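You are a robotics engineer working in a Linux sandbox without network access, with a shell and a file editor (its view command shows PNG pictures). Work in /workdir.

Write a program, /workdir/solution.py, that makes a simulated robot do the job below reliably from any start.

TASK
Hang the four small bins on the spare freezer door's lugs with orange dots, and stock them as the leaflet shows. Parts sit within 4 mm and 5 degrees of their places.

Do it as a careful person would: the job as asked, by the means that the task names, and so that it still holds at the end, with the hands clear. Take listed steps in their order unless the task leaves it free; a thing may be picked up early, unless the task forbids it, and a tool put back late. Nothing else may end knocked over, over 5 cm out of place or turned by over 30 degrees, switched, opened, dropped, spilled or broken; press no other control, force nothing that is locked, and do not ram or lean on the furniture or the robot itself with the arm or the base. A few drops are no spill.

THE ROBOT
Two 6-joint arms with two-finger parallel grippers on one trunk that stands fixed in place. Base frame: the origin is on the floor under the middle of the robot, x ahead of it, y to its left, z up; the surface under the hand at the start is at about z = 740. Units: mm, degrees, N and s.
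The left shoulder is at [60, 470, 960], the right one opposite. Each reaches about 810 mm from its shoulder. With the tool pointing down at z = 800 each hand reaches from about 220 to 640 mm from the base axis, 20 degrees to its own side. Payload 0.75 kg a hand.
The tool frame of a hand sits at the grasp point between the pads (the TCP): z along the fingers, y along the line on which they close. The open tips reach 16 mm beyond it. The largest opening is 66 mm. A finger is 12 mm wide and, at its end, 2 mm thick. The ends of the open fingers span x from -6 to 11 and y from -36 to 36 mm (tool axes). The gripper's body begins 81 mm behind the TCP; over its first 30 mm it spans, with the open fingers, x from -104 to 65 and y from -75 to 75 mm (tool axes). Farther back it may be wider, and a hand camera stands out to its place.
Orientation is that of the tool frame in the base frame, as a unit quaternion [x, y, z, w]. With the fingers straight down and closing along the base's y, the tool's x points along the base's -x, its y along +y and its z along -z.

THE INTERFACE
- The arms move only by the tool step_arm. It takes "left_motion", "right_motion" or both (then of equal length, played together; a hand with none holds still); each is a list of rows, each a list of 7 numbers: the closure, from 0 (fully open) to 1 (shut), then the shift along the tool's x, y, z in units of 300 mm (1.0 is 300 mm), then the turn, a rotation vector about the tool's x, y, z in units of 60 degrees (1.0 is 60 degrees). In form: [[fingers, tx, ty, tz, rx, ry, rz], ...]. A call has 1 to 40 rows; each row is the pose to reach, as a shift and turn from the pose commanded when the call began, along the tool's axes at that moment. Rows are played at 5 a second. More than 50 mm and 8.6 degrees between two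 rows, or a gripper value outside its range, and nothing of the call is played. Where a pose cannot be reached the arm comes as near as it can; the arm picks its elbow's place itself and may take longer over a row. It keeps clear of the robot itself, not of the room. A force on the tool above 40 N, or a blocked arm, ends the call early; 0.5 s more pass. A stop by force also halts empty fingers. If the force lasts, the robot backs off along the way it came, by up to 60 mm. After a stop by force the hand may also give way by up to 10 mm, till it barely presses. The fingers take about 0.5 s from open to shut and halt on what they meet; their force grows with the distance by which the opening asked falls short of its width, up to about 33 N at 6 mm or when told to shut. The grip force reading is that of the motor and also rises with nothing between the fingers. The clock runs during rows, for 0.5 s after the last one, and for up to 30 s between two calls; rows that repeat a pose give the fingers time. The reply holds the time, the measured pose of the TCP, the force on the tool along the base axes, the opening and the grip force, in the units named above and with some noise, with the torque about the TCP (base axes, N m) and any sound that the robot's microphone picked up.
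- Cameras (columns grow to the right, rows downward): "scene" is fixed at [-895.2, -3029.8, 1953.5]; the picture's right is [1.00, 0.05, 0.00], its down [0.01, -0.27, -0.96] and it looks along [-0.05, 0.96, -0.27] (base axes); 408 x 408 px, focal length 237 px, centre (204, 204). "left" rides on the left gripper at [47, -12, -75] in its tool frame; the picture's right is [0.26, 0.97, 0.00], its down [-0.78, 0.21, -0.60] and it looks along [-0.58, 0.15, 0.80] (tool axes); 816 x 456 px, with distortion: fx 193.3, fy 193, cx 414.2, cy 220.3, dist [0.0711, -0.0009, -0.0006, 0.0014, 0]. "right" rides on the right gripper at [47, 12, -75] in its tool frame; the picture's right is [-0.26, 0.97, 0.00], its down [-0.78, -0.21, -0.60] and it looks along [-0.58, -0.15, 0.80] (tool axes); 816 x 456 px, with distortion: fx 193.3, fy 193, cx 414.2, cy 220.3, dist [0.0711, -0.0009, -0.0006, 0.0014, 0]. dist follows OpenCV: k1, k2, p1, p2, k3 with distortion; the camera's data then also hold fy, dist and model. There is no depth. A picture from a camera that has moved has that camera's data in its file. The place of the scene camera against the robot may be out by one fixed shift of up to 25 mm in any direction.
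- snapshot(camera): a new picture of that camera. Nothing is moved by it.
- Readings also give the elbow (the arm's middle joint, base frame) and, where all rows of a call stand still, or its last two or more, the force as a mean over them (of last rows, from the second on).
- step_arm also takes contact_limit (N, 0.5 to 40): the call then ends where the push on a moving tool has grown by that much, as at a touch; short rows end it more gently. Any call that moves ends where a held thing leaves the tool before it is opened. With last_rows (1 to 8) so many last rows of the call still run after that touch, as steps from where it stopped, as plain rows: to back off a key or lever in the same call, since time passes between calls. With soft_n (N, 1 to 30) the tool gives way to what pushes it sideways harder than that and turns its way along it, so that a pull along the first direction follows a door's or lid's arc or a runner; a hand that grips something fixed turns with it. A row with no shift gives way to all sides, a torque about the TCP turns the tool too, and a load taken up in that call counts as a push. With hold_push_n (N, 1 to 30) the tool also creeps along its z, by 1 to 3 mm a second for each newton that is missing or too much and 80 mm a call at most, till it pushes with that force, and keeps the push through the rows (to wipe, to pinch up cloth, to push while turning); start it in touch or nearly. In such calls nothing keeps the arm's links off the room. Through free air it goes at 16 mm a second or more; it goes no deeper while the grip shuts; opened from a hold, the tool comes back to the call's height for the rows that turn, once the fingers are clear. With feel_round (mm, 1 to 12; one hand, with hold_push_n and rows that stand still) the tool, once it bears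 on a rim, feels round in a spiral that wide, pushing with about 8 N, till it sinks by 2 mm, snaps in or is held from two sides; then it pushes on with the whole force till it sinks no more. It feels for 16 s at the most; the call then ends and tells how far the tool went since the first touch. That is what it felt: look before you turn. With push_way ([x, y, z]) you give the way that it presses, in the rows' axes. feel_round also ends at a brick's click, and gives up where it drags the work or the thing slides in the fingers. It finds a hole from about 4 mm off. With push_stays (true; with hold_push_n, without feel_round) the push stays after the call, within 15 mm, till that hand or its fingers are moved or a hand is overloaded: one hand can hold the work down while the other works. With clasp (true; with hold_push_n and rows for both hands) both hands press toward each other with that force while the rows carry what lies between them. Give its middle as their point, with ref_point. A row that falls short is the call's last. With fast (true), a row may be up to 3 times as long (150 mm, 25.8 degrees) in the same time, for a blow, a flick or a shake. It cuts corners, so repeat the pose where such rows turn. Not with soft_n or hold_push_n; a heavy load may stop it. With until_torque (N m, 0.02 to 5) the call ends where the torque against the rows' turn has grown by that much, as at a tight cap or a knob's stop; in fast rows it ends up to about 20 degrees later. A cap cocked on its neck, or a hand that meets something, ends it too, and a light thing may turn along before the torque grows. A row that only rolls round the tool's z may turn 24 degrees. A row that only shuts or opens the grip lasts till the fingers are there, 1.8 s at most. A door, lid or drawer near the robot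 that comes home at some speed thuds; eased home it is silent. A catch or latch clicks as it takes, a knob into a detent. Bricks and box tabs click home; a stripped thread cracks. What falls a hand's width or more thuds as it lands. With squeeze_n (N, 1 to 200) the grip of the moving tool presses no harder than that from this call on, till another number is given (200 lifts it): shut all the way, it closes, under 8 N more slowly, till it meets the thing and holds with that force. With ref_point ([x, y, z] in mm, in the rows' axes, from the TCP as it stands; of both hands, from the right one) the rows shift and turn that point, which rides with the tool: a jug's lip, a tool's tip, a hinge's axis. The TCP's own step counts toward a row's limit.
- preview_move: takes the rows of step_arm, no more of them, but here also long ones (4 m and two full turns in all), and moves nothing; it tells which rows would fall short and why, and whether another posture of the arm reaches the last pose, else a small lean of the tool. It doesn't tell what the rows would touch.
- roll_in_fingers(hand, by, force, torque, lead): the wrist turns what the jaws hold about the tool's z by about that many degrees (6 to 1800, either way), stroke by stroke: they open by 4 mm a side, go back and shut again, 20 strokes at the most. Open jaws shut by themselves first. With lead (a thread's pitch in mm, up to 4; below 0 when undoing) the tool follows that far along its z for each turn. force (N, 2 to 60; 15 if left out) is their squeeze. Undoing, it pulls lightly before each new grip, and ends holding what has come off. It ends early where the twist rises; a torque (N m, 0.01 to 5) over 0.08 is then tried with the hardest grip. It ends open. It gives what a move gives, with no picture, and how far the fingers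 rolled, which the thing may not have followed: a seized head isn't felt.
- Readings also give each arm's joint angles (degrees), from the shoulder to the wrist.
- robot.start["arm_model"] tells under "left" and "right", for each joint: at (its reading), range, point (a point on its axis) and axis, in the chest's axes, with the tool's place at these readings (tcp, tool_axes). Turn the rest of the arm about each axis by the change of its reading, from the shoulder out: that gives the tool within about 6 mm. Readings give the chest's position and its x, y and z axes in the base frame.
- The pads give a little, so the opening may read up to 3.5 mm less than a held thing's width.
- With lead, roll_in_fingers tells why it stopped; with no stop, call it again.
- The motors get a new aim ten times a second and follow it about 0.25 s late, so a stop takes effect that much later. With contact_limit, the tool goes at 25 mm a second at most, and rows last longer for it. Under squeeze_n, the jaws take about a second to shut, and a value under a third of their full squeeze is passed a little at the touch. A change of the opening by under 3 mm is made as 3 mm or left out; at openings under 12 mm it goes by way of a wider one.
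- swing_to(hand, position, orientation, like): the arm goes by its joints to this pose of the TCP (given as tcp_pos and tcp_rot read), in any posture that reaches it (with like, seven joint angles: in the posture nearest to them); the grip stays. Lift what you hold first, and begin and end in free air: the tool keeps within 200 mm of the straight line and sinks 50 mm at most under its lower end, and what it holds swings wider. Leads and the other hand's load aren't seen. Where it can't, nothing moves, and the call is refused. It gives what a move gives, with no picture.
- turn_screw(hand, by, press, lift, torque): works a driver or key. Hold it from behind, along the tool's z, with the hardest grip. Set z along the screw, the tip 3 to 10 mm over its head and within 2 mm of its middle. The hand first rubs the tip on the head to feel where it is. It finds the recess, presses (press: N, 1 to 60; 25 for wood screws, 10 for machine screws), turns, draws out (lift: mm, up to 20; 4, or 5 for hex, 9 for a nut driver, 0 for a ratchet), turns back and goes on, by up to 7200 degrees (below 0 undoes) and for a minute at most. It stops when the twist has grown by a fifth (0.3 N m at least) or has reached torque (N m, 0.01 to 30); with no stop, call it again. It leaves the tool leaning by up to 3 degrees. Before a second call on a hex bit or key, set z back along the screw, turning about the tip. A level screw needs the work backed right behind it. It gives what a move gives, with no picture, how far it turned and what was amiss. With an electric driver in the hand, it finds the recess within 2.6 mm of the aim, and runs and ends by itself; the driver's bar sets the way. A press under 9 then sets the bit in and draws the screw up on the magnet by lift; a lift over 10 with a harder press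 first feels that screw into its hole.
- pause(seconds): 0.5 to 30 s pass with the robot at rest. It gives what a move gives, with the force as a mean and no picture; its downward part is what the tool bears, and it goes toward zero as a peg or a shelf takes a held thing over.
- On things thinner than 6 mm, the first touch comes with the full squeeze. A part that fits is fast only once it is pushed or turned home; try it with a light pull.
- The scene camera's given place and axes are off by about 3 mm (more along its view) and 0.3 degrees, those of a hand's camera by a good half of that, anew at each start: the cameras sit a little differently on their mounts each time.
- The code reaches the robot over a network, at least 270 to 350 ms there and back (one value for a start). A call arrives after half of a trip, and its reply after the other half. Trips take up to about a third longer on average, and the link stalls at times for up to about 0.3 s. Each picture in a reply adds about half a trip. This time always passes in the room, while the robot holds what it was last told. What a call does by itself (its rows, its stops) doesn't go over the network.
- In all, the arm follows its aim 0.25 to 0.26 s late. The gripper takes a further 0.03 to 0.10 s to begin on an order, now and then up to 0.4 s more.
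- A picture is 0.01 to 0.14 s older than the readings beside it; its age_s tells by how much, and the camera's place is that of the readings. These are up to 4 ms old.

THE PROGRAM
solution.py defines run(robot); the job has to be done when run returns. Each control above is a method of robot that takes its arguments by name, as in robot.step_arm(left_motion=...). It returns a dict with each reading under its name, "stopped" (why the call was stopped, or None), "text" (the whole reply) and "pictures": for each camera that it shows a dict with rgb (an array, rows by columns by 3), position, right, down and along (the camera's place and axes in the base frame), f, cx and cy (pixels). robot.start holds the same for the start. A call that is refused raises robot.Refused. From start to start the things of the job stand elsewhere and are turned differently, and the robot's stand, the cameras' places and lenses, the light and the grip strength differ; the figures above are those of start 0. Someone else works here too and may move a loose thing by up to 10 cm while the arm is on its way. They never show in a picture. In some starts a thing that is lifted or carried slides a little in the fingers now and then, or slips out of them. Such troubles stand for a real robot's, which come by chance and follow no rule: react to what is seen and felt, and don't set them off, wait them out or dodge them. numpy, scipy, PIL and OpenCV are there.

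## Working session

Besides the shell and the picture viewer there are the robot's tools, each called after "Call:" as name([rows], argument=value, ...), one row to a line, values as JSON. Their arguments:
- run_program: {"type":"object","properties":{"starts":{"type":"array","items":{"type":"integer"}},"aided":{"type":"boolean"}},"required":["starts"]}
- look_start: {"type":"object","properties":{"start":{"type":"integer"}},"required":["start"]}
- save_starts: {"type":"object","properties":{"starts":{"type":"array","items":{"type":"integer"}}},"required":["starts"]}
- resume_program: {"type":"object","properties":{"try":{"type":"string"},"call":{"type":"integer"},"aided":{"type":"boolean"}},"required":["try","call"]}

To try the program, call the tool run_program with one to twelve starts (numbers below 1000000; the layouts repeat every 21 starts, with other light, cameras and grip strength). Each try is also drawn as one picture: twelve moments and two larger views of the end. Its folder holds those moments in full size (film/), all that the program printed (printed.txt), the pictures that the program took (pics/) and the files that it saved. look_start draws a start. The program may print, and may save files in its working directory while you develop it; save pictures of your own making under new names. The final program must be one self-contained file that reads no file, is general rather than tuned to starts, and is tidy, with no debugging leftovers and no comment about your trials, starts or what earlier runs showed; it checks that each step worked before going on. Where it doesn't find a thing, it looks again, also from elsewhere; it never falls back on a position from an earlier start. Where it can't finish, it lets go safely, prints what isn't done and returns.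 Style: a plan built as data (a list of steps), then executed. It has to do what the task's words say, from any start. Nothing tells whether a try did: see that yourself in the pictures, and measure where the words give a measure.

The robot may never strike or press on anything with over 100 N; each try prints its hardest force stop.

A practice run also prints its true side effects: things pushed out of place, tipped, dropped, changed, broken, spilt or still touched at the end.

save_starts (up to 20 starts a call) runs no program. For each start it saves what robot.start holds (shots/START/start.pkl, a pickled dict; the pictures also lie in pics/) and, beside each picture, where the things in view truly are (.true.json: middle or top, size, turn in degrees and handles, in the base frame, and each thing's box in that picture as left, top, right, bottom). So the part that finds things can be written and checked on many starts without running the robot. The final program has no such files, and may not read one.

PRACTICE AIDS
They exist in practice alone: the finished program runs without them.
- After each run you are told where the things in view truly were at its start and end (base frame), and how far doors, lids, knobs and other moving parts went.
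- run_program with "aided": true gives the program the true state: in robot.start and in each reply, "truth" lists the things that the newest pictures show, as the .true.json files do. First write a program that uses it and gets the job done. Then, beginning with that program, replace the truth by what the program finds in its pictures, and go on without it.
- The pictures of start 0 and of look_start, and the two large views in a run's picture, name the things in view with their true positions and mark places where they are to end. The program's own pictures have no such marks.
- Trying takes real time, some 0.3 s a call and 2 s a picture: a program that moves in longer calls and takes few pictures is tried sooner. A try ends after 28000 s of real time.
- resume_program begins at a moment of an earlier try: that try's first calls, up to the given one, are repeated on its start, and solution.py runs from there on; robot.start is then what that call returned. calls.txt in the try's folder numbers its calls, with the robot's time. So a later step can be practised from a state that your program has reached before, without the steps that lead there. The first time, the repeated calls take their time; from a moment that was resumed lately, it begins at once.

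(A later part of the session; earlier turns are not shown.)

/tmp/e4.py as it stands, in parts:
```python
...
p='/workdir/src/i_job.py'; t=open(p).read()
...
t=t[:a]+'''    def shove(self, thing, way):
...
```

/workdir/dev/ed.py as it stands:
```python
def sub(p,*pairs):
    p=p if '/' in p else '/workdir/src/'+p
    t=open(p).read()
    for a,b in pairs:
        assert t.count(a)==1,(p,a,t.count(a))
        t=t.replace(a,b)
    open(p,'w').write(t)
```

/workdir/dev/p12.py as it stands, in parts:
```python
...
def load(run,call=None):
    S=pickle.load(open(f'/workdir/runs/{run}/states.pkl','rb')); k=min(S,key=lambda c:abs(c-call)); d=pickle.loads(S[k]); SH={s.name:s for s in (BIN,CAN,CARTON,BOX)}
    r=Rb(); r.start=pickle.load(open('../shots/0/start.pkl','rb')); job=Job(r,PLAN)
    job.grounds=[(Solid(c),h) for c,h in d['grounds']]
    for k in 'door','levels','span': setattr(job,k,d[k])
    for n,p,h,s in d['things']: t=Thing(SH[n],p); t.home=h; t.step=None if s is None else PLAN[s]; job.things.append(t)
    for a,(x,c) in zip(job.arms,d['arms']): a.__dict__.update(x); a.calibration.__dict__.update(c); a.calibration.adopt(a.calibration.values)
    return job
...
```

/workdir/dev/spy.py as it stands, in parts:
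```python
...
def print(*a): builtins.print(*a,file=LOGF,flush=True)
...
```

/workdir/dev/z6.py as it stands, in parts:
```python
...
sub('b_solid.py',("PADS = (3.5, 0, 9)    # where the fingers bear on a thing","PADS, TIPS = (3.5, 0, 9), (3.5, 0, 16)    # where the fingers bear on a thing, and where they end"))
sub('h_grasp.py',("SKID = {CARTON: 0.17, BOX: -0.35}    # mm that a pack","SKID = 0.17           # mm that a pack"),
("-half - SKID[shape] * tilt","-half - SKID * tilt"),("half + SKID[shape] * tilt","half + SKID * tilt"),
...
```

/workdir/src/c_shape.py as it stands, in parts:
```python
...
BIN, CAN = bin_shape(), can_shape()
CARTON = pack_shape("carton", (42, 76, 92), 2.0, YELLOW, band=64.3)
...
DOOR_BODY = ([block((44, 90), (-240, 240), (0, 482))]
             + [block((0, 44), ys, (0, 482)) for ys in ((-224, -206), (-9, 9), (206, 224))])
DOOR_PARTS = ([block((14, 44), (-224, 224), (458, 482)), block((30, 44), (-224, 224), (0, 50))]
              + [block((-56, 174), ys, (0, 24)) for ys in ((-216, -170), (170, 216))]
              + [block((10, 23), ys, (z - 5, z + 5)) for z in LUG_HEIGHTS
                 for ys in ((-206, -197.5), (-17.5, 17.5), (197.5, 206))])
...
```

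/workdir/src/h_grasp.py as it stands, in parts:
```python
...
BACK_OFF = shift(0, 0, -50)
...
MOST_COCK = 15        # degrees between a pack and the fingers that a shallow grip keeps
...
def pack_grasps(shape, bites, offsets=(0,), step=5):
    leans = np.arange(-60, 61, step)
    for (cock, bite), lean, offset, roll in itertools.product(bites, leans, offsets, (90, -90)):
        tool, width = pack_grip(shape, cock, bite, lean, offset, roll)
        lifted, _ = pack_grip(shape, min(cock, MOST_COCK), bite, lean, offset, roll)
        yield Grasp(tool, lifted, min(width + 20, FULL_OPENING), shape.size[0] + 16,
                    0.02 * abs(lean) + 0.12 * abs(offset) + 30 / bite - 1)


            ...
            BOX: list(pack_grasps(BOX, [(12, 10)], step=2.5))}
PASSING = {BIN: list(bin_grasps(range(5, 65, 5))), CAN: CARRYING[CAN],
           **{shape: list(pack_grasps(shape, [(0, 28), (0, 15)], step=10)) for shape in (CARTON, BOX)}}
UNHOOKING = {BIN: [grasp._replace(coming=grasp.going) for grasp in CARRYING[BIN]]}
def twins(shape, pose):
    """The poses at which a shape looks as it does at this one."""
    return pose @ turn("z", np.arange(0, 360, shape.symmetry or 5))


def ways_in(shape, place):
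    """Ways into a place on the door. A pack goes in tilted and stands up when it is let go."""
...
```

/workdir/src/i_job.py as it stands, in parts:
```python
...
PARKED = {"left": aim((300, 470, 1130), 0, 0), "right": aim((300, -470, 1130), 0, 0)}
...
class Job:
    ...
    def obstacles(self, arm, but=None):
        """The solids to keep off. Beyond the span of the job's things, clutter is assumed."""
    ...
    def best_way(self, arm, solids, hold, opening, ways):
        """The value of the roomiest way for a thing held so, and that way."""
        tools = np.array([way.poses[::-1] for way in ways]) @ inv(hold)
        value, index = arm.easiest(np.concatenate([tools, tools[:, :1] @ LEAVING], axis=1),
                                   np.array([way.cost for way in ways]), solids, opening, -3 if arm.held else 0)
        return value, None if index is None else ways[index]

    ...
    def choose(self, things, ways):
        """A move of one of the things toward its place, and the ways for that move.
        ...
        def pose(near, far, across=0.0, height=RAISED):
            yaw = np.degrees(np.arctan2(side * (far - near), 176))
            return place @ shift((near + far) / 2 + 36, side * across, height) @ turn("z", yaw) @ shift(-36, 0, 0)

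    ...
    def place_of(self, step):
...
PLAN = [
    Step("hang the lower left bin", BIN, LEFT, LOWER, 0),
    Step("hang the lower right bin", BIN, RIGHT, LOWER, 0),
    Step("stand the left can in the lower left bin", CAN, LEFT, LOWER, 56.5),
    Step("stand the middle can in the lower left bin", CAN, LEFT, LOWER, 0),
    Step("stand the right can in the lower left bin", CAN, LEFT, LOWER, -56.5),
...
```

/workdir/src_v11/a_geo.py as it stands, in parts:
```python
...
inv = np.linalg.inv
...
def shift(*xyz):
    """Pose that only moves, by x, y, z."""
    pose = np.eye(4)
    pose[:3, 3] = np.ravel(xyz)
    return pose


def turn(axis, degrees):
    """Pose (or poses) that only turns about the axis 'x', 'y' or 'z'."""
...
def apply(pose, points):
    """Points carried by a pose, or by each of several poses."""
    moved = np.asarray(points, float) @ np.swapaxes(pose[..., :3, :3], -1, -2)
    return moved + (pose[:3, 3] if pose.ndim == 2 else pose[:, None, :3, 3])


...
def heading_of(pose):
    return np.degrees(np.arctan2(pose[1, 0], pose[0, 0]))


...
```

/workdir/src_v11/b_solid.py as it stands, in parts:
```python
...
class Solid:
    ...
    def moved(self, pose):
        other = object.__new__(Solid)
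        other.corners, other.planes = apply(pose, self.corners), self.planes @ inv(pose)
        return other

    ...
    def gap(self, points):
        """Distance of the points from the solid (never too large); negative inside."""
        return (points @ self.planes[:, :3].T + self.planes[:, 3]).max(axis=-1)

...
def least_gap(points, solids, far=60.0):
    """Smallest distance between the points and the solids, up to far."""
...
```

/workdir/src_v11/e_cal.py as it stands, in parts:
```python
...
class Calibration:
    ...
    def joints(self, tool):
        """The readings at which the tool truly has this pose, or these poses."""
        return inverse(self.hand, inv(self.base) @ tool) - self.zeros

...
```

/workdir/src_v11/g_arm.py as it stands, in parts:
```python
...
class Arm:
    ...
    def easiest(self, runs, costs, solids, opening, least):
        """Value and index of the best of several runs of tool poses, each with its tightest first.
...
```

```bash
cd /workdir/dev; export PYTHONPATH=$PYTHONPATH:../src; python3 - <<'EOF'
from ed import sub
sub('h_grasp.py',('range(5, 65, 5)','range(15, 65, 5)'))
EOF
grep -h -B3 -E "has moved|is not where it should be" ../runs/0[34]*/log.txt | grep -E "WATCH|move |^To" | cut -c1-110 | head -60; grep -h "WATCH" ../runs/04[3-6]*/log.txt | awk '{gsub(/[\[\]]/," "); if ($6<800) print}' | head -40
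```

```text
  move left v-13.0 from[397. 239.] hd0 tcp[-17.  87.  59.] z[ 0.6  0.  -0.8] x[0.8 0.  0.6]
   WATCH 94 bin [461. 254. 774.] -89.0 0 65
To hang the lower right bin: the bin is not where it should be.
  move left v-12.0 from[397. 239.] hd0 tcp[-17.  87.  59.] z[ 0.6  0.  -0.8] x[0.8 0.  0.6]
   WATCH 84 bin [426. 229. 774.] -90.0 0 30
To hang the lower right bin: the bin has moved.
   WATCH 391 bin [ 573.   18. 1046.] -92.0 13 20
To hang the upper right bin: the bin is not where it should be.
   WATCH 416 bin [488. 233. 774.] -76.0 0 13
To hang the upper right bin: the bin is not where it should be.
  move left v-11.7 from[397. 239.] hd0 tcp[-17.  87.  59.] z[ 0.6  0.  -0.8] x[0.8 0.  0.6]
To hang the lower right bin: the bin has moved.
  move left v-11.8 from[393. 227.] hd1 tcp[-17.  87.  59.] z[ 0.6  0.  -0.8] x[0.8 0.  0.6]
   WATCH 91 bin [483. 214. 774.] -89.0 0 91
To hang the lower right bin: the bin is not where it should be.
To stand the left carton in the lower right bin: the carton is not where it should be.
   WATCH 420 bin [463. 245. 784.] -91.0 5 14
To hang the upper right bin: the bin is not where it should be.
To stand the left carton in the lower right bin: the carton is not where it should be.
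  move right v10.4 from[ 633. -237.] hd-25 tcp[-1.  0. 86.] z[ 0.5  0.  -0.9] x[-0.9  0.  -0.5]
   WATCH 201 can [ 589. -158.  789.] -177.0 0 90
To stand the right can in the lower left bin: the can is not where it should be.
   WATCH 596 bin [ 577.   16. 1044.] -92.0 9 14
To hang the upper right bin: the bin is not where it should be.
  move left v8.0 from[503. 451.] hd0 tcp[-16. -87.  60.] z[ 0.8  0.  -0.6] x[0.6 0.  0.8]
   WATCH 479 bin [447. 464. 774.] -88.0 0 57
To hang the upper right bin: the bin is not where it should be.
   WATCH 360 carton [623. -33. 887.] 92.0 2 10
To stand the right carton in the lower right bin: the carton is not where it should be.
To hang the upper left bin: the bin is not where it should be.
To stand the left can in the lower left bin: the can is not where it should be.
  move right v10.5 from[ 623. -232.] hd-26 tcp[-1.  0. 86.] z[ 0.4  0.  -0.9] x[-0.9  0.  -0.4]
   WATCH 186 can [ 610. -285.  789.] 157.0 0 55
To stand the right can in the lower left bin: the can is not where it should be.
   WATCH 472 box  505. -39. 793.  -87.0 0 29
   WATCH 59 bin  397. 501. 774.  -90.0 0 106
   WATCH 492 bin  450. 288. 792.  -70.0 5 10
   WATCH 567 box  379. 182. 774.  -107.0 90 366
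   WATCH 420 bin  463. 245. 784.  -91.0 5 14
   WATCH 433 bin  464. 233. 774.  -123.0 0 12
   WATCH 201 can   589. -158.  789.  -177.0 0 90
   WATCH 603 bin  441. 400. 774.  -10.0 0 262
   WATCH 632 bin  439. 418. 789.  -9.0 3 10
   WATCH 638 bin  280. 172.  30.  -62.0 180 814
   WATCH 479 bin  447. 464. 774.  -88.0 0 57
   WATCH 58 bin  397. 501. 774.  -90.0 0 106
   WATCH 71 bin  505. 229. 774.  -91.0 0 26
   WATCH 502 bin  439. 238. 796.  -69.0 5 10
   WATCH 188 can   384. -143.  793.  120.0 0 22
   WATCH 157 can  412. -44. 793.  -95.0 0 29
   WATCH 186 can   610. -285.  789.  157.0 0 55
```

```bash
cd /workdir/dev; export PYTHONPATH=$PYTHONPATH:../src; cat > p15.py <<'EOF'
# planner on perturbed layouts with real calibrations
from p12 import *
import glob,multiprocessing as mp
RUNS=[r.split('/')[-1] for r in sorted(glob.glob('../runs/04[346]_start*'))]
def trial(seed):
    rng=np.random.default_rng(seed); run=RUNS[seed%len(RUNS)]; job=load(run,0); t0=time.time()
    for a in job.arms: a.joints=a.calibration.joints(PARKED[a.hand]); a.opening=66
    moves=set(rng.choice(np.arange(1,10),3,replace=False)); out=[]; notes=[]
    for k,step in enumerate(PLAN):
        if k==0: continue
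        place=job.place_of(step); ways=ways_in(step.shape,place); n=0
        while True:
            n+=1
            loose=[x for x in job.things if x.shape is step.shape and x.step is None]
            try: m,ch=job.choose(loose,ways)
            except Trouble as e: return seed,run,f'FAIL {step.words} {[ (x.pose[:2,3].round().tolist(),round(heading_of(x.pose))) for x in loose]}',notes
            if k in moves:
                moves.discard(k); others=[s for t in job.things if t is not m.thing for s in t.solids]+[s.moved(job.door) for s in DOOR_BODY+DOOR_PARTS]
                for _ in range(50):
                    a=rng.uniform(0,6.28); r=rng.uniform(25,100); p=shift(r*np.cos(a),r*np.sin(a),0)@m.thing.pose@turn('z',rng.normal(0,5)); sk=apply(p,step.shape.skin)
                    if least_gap(sk,others)>4 and sk[:,0].min()>345 and sk[:,1].min()>job.door[1,3]-116-345 and (step.shape is not BIN or job.grounds[0][0].gap(sk).max()<25):
                        m.thing.pose=p; notes.append((step.shape.name,p[:2,3].round().tolist()))
                        job.span=min(job.span[0],sk[:,1].min()),max(job.span[1],sk[:,1].max()); break
                continue
            v,w=job.best_way(m.arm,job.obstacles(m.arm,m.thing),inv(m.grasp.pose),m.grasp.going,ch)
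            out.append(f'{step.shape.name[:3]}{"." if ch is ways else ">"}{m.arm.hand[0]}{m.value:.0f}')
            m.thing.pose=place if ch is ways else w.poses[-1]
            if ch is ways: m.thing.step=step; break
            if n>5: return seed,run,'LOOP '+' '.join(out),notes
    return seed,run,' '.join(out)+f' {time.time()-t0:.0f}s',notes
if __name__=='__main__':
    with mp.Pool(2) as p:
        for r in p.imap_unordered(trial,range(int(sys.argv[1]),int(sys.argv[2]))): print(*r,flush=True)
EOF
timeout 560 python3 p15.py 0 36 | cut -c1-260
```

```text
0 043_start1 bin.l-12 can.l10 can.l-2 can.l-4 car>r11 car.l-7 car>r11 car.l-6 bin>l8 bin.l-4 bin>l7 bin.l-14 box.l1 24s [('carton', [570.0, -236.0]), ('carton', [478.0, -270.0]), ('bin', [414.0, 427.0])]
1 043_start10 bin.l-14 can.l10 can.l-1 can>r11 can.l-3 car>r11 car.l6 car>r4 car.l6 bin>l6 bin.l-5 bin>l5 bin.l-9 box.l3 32s [('can', [568.0, -134.0]), ('carton', [479.0, -167.0]), ('bin', [508.0, 462.0])]
2 043_start3 bin>l11 bin.l-6 can.l10 can.l-2 can.l-5 car>r10 car.l-3 car>r11 car.l-1 bin>l8 bin.l-4 bin>l6 bin.l-12 box.l1 26s [('bin', [484.0, 242.0]), ('can', [432.0, -80.0]), ('carton', [461.0, -218.0])]
3 043_start4 bin.l-8 can.l7 can.l-2 can.l-4 car>r11 car.l-2 car>r11 car.l0 bin>l7 bin.l-4 bin>l6 bin.l-11 box.l2 26s [('bin', [442.0, 236.0]), ('can', [403.0, 18.0]), ('carton', [376.0, -200.0])]
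4 043_start8 bin.l-11 can.l10 can.l-1 can.l-4 car>r11 car.l-3 car>r12 car.l-1 bin>l8 bin.l-5 bin>l4 bin.l-10 box.l3 24s [('carton', [460.0, -188.0]), ('bin', [504.0, 399.0]), ('box', [410.0, -50.0])]
5 043_start9 bin>l11 bin.l-5 can.l10 can.l-1 can.l-4 car>r11 car.l-3 car>r11 car.l-1 bin>l8 bin.l-4 bin>l6 bin.l-12 box.l2 26s [('bin', [471.0, 224.0]), ('carton', [518.0, -267.0]), ('bin', [490.0, 410.0])]
6 044_start11 bin.l-12 can.l10 can.l-1 can.l-3 car>r11 car.l-7 car>r9 car.l-7 bin>l8 bin.l-4 bin>l7 bin.l-15 box>r8 box.l3 27s [('can', [403.0, -121.0]), ('carton', [502.0, -269.0]), ('box', [532.0, -84.0])]
7 044_start12 bin.l-12 can.l10 can.l-2 can>r10 can.l-3 car>r10 car.l-4 car>r8 car.l-2 bin.l-11 bin>l8 bin.l-13 box.l3 27s [('carton', [465.0, -216.0]), ('bin', [393.0, 408.0]), ('box', [393.0, -79.0])]
8 044_start13 bin.l-12 can.l10 can.l-1 can.l-4 car>r10 car.l-5 car>r12 car.l-3 bin>l8 bin.l-4 bin>l7 bin.l-14 box.l-12 27s [('can', [410.0, -22.0]), ('carton', [440.0, -195.0]), ('box', [533.0, -41.0])]
9 044_start14 bin.l-13 can.l10 can.l-2 can.l-4 car>r11 car.l-2 car>r9 car.l0 bin.l-9 bin>l4 bin.l-13 box.l3 25s [('can', [372.0, 6.0]), ('bin', [513.0, 404.0]), ('box', [505.0, -4.0])]
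10 044_start15 bin.l-13 can.l10 can.l-1 can>r11 can.l-3 car>r6 car.l-2 car>r11 car.l-1 bin>l8 bin.l-4 bin>l5 bin.l-12 box.l2 27s [('can', [434.0, 86.0]), ('carton', [505.0, -261.0]), ('bin', [430.0, 434.0])]
11 044_start16 bin>l12 bin.l-9 can.l9 can.l-2 can>r12 can.l-3 car>r10 car.l-3 car>r-1 car.l-1 bin>l7 bin.l-4 bin>l0 bin.l-11 box.l2 25s [('bin', [430.0, 229.0]), ('can', [430.0, -42.0]), ('bin', [459.0, 400.0])]
13 046_start13 bin.l-12 can.l10 can.l-2 can.l-4 car>r10 car.l-5 car>r11 car.l-3 bin.l-8 bin>l5 bin.l-11 box.l3 19s [('bin', [491.0, 378.0]), ('bin', [483.0, 401.0]), ('box', [422.0, -58.0])]
12 046_start10 bin.l-14 can.l10 can.l-1 can>r11 can.l-3 car>r10 car.l6 car>r4 car.l6 bin>l7 bin.l-5 bin>l6 bin.l-9 box.l3 27s [('can', [421.0, 133.0]), ('carton', [434.0, -153.0]), ('box', [441.0, 34.0])]
15 046_start19 bin.l-12 can.l10 can.l-1 can.l-4 car>r11 car.l-4 car>r9 car.l-2 bin.l-12 bin>l7 bin.l-12 box.l3 18s [('carton', [675.0, -197.0]), ('bin', [493.0, 399.0]), ('box', [393.0, -76.0])]
14 046_start18 bin.l-13 can.l9 can.l-2 can.l-4 car>r11 car.l-2 car>r10 car.l1 bin.l-6 bin>l6 bin.l-11 box.l1 23s [('can', [380.0, -4.0]), ('carton', [422.0, -274.0]), ('bin', [508.0, 361.0])]
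17 046_start6 bin.l-7 can.l10 can.l-1 can>r11 can.l-3 car>r11 car.l-7 car.r-12 bin.l-12 bin>l7 bin.l-14 box.l0 18s [('bin', [485.0, 229.0]), ('carton', [414.0, -219.0]), ('bin', [516.0, 411.0])]
16 046_start2 bin.l-12 can.l10 can.l-1 can>r9 can.l-3 car>r11 car.l-7 car.r-10 bin>l8 bin.l-4 bin>l4 bin.l-12 box.l1 21s [('can', [583.0, -137.0]), ('carton', [550.0, -299.0]), ('bin', [409.0, 412.0])]
18 043_start1 bin.l-12 can.l10 can.l-2 can.l-5 car>r10 car.l-7 car>r11 car.l-6 bin.l-12 bin>l7 bin.l-14 box.l1 18s [('can', [484.0, 82.0]), ('can', [442.0, 28.0]), ('bin', [523.0, 421.0])]
19 043_start10 bin.l-14 can.l10 can.l-1 can>r10 can.l-3 car>r8 car.l6 car>r4 car.l6 bin>l6 bin.l-5 bin>l5 bin.l-9 box.l3 27s [('can', [567.0, -101.0]), ('carton', [481.0, -229.0]), ('box', [439.0, 56.0])]
20 043_start3 bin.l-12 can.l10 can.l-2 can.l-5 car>r10 car.l-3 car>r11 car.l-1 bin>l8 bin.l-4 bin>l6 bin.l-12 box.l3 20s [('can', [381.0, -42.0]), ('bin', [509.0, 405.0]), ('box', [492.0, 11.0])]
21 043_start4 bin.l-13 can.l10 can.l-2 can.l-3 car>r11 car.l-2 car>r11 car.l0 bin>l5 bin.l-3 bin>l6 bin.l-11 box.l2 20s [('can', [381.0, -74.0]), ('can', [422.0, -56.0]), ('bin', [511.0, 422.0])]
22 043_start8 bin.l-11 can.l10 can.l-1 can.l-4 car>r11 car.l-3 car>r11 car.l-1 bin>l8 bin.l-5 bin>l8 bin.l-12 box.l3 22s [('can', [410.0, -11.0]), ('carton', [371.0, -207.0]), ('box', [428.0, -48.0])]
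23 043_start9 bin.l-10 can.l10 can.l-1 can.l-3 car>r11 car.l-3 car>r11 car.l-1 bin>l8 bin.l-4 bin>l6 bin.l-12 box.l2 21s [('bin', [421.0, 215.0]), ('can', [404.0, -68.0]), ('carton', [441.0, -320.0])]
24 044_start11 bin.l-12 can.l10 can.l-2 can.l-4 car>r11 car.l-7 car>r9 car.l-7 bin>l8 bin.l-4 bin>l4 bin.l-12 box.l1 20s [('can', [421.0, -73.0]), ('bin', [497.0, 410.0]), ('bin', [416.0, 404.0])]
25 044_start12 bin.l-12 can.l10 can.l-2 can>r9 can.l-3 car>r10 car.l-4 car>r7 car.l-2 bin>l7 bin.l-5 bin>l7 bin.l-13 box>r11 box.l3 25s [('can', [383.0, 32.0]), ('can', [717.0, -244.0]), ('bin', [433.0, 420.0])]
26 044_start13 bin.l-12 can.l10 can.l-2 can.l-4 car>r11 car.l-5 car>r9 car.l-3 bin.l-10 bin>l7 bin.l-14 box.l2 22s [('can', [423.0, -86.0]), ('carton', [562.0, -260.0]), ('bin', [516.0, 421.0])]
27 044_start14 bin.l-14 can.l6 can.l-1 can.l-4 car>r11 car.l-2 car>r9 car.l0 bin>l8 bin.l-4 bin>l4 bin.l-13 box.l1 25s [('bin', [437.0, 233.0]), ('can', [418.0, -3.0]), ('carton', [483.0, -231.0])]
28 044_start15 bin.l-13 can.l10 can.l-2 can>r11 can.l-3 car>r11 car.l-2 car>r11 car.l-1 bin.l-10 bin>l6 bin.l-12 box.l2 23s [('can', [414.0, -52.0]), ('carton', [557.0, -284.0]), ('bin', [514.0, 400.0])]
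29 044_start16 FAIL stand the right carton in the lower right bin [([711.0, -202.0], 50)] [('bin', [483.0, 213.0]), ('carton', [711.0, -202.0])]
30 046_start10 bin.l-8 can.l9 can.l-1 can>r11 can.l-3 car>r10 car.l6 car>r4 car.l6 bin.l-9 bin>l6 bin.l-9 box.l3 23s [('bin', [436.0, 272.0]), ('can', [426.0, 27.0]), ('bin', [514.0, 412.0])]
31 046_start13 bin.l-12 can.l10 can.l-2 can.l-6 car>r10 car.l-5 car>r9 car.l-3 bin>l8 bin.l-4 bin>l7 bin.l-14 box.l2 22s [('can', [431.0, -131.0]), ('carton', [478.0, -179.0]), ('bin', [485.0, 454.0])]
32 046_start18 bin.l-13 can.l10 can.l-2 can.l-4 car>r11 car.l-2 car>r10 car.l1 bin.l-9 bin>l6 bin.l-11 box.l1 20s [('can', [435.0, 31.0]), ('bin', [502.0, 369.0]), ('bin', [419.0, 430.0])]
33 046_start19 bin.l-12 can.l10 can.l-1 can.l-3 car>r11 car.l-4 car>r10 car.l-2 bin.l-7 bin>l7 bin.l-12 box.l3 17s [('can', [383.0, -74.0]), ('bin', [505.0, 383.0]), ('box', [440.0, -48.0])]
34 046_start2 bin.l-6 can.l10 can.l-1 can>r10 can.l-3 car>r11 car.l-7 car.r-10 bin>l8 bin.l-4 bin>l5 bin.l-12 box.l1 18s [('bin', [488.0, 216.0]), ('can', [381.0, 110.0]), ('bin', [439.0, 395.0])]
35 046_start6 bin.l-7 can.l10 can.l-1 can>r11 can.l-3 car>r11 car.l-7 car.r-12 bin>l8 bin.l-4 bin>l7 bin.l-14 box.l0 16s [('bin', [428.0, 220.0]), ('can', [421.0, -61.0]), ('bin', [424.0, 408.0])]
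```

```bash
cd /workdir/dev; export PYTHONPATH=$PYTHONPATH:../src; python3 - <<'EOF'
from ed import sub
sub('h_grasp.py',('[(0, 28), (0, 15)], step=10)','[(0, 28), (0, 15), (15, 8)], step=10)'))
EOF
python3 p15.py 28 30 | cut -c1-260; ./mk.sh base.py spy.py full.py
```

```text
29 044_start16 FAIL stand the right carton in the lower right bin [([711.0, -202.0], 50)] [('bin', [483.0, 213.0]), ('carton', [711.0, -202.0])]
28 044_start15 bin.l-13 can.l10 can.l-2 can>r11 can.l-3 car>r11 car.l-2 car>r11 car.l-1 bin.l-10 bin>l6 bin.l-12 box.l2 23s [('can', [414.0, -52.0]), ('carton', [557.0, -284.0]), ('bin', [514.0, 400.0])]
```

```bash
cd /workdir/dev; export PYTHONPATH=$PYTHONPATH:../src; cat > p16.py <<'EOF'
from p12 import *
job=load('044_start16',0); c=max([t for t in job.things if t.shape is CARTON],key=lambda t:t.pose[0,3]); print(c.pose[:3,3])
arm=job.arms[1]
for x in (640,660,680,700,720):
  row=[]
  for hd in range(0,180,15):
    c.pose=shift(x,-202,741)@turn('z',hd); sol=job.obstacles(arm,c); best=-np.inf
    for tw in twins(CARTON,c.pose):
      for g in PASSING[CARTON]:
        t=tw@g.pose; v,i=arm.easiest(np.array([[t,t@BACK_OFF,shift(0,0,25)@t]]),np.array([g.cost]),sol,g.coming,2.5); best=max(best,v)
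    row.append(best)
  print(x,np.round(row))
EOF
python3 p16.py
```

```text
[ 615.8 -219.3  740.1]
640 [ 8.  6.  1.  7.  9. 10. 10. 11. 11. 11. 10.  9.]
660 [  6. -inf -inf -inf   6.   9.  10.  11.  11.  10.   9.   8.]
680 [-inf -inf -inf -inf  -4.   8.  10.  11.  11.   8.   7.   5.]
700 [-inf -inf -inf -inf -inf   3.   9.   9.   9.   8.   6.  -6.]
720 [-inf -inf -inf -inf -inf -inf   7.   8.   4.   5.   0. -inf]
```

```bash
cd /workdir/dev; export PYTHONPATH=$PYTHONPATH:../src; python3 - <<'EOF'
from ed import sub
sub('h_grasp.py',('[(0, 28), (0, 15), (15, 8)], step=10)','[(0, 28), (0, 15), (15, 8), (25, 8)], step=10)'),
('0.02 * abs(lean) + 0.12 * abs(offset) + 30 / bite - 1)','0.02 * abs(lean) + 0.12 * abs(offset) + 30 / bite - 1 + max(cock - MOST_COCK, 0))'))
EOF
python3 p16.py; python3 p15.py 28 30 | cut -c1-260; ./mk.sh base.py spy.py full.py
```

```text
[ 615.8 -219.3  740.1]
640 [ 8.  6.  1.  7.  9. 10. 10. 11. 11. 11. 10.  9.]
660 [ 6. -2. -2. -1.  6.  9. 10. 11. 11. 10.  9.  8.]
680 [-3. -7. -7. -5. -2.  8. 10. 11. 11.  8.  7.  5.]
700 [-13. -inf -inf -inf  -7.   3.   9.   9.   9.   8.   6.  -4.]
720 [-inf -inf -inf -inf -inf  -4.   7.   8.   4.   5.   0. -15.]
29 044_start16 FAIL stand the right carton in the lower right bin [([711.0, -202.0], 50)] [('bin', [483.0, 213.0]), ('carton', [711.0, -202.0])]
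28 044_start15 bin.l-13 can.l10 can.l-2 can>r11 can.l-3 car>r11 car.l-2 car>r11 car.l-1 bin.l-10 bin>l6 bin.l-12 box.l2 23s [('can', [414.0, -52.0]), ('carton', [557.0, -284.0]), ('bin', [514.0, 400.0])]
```

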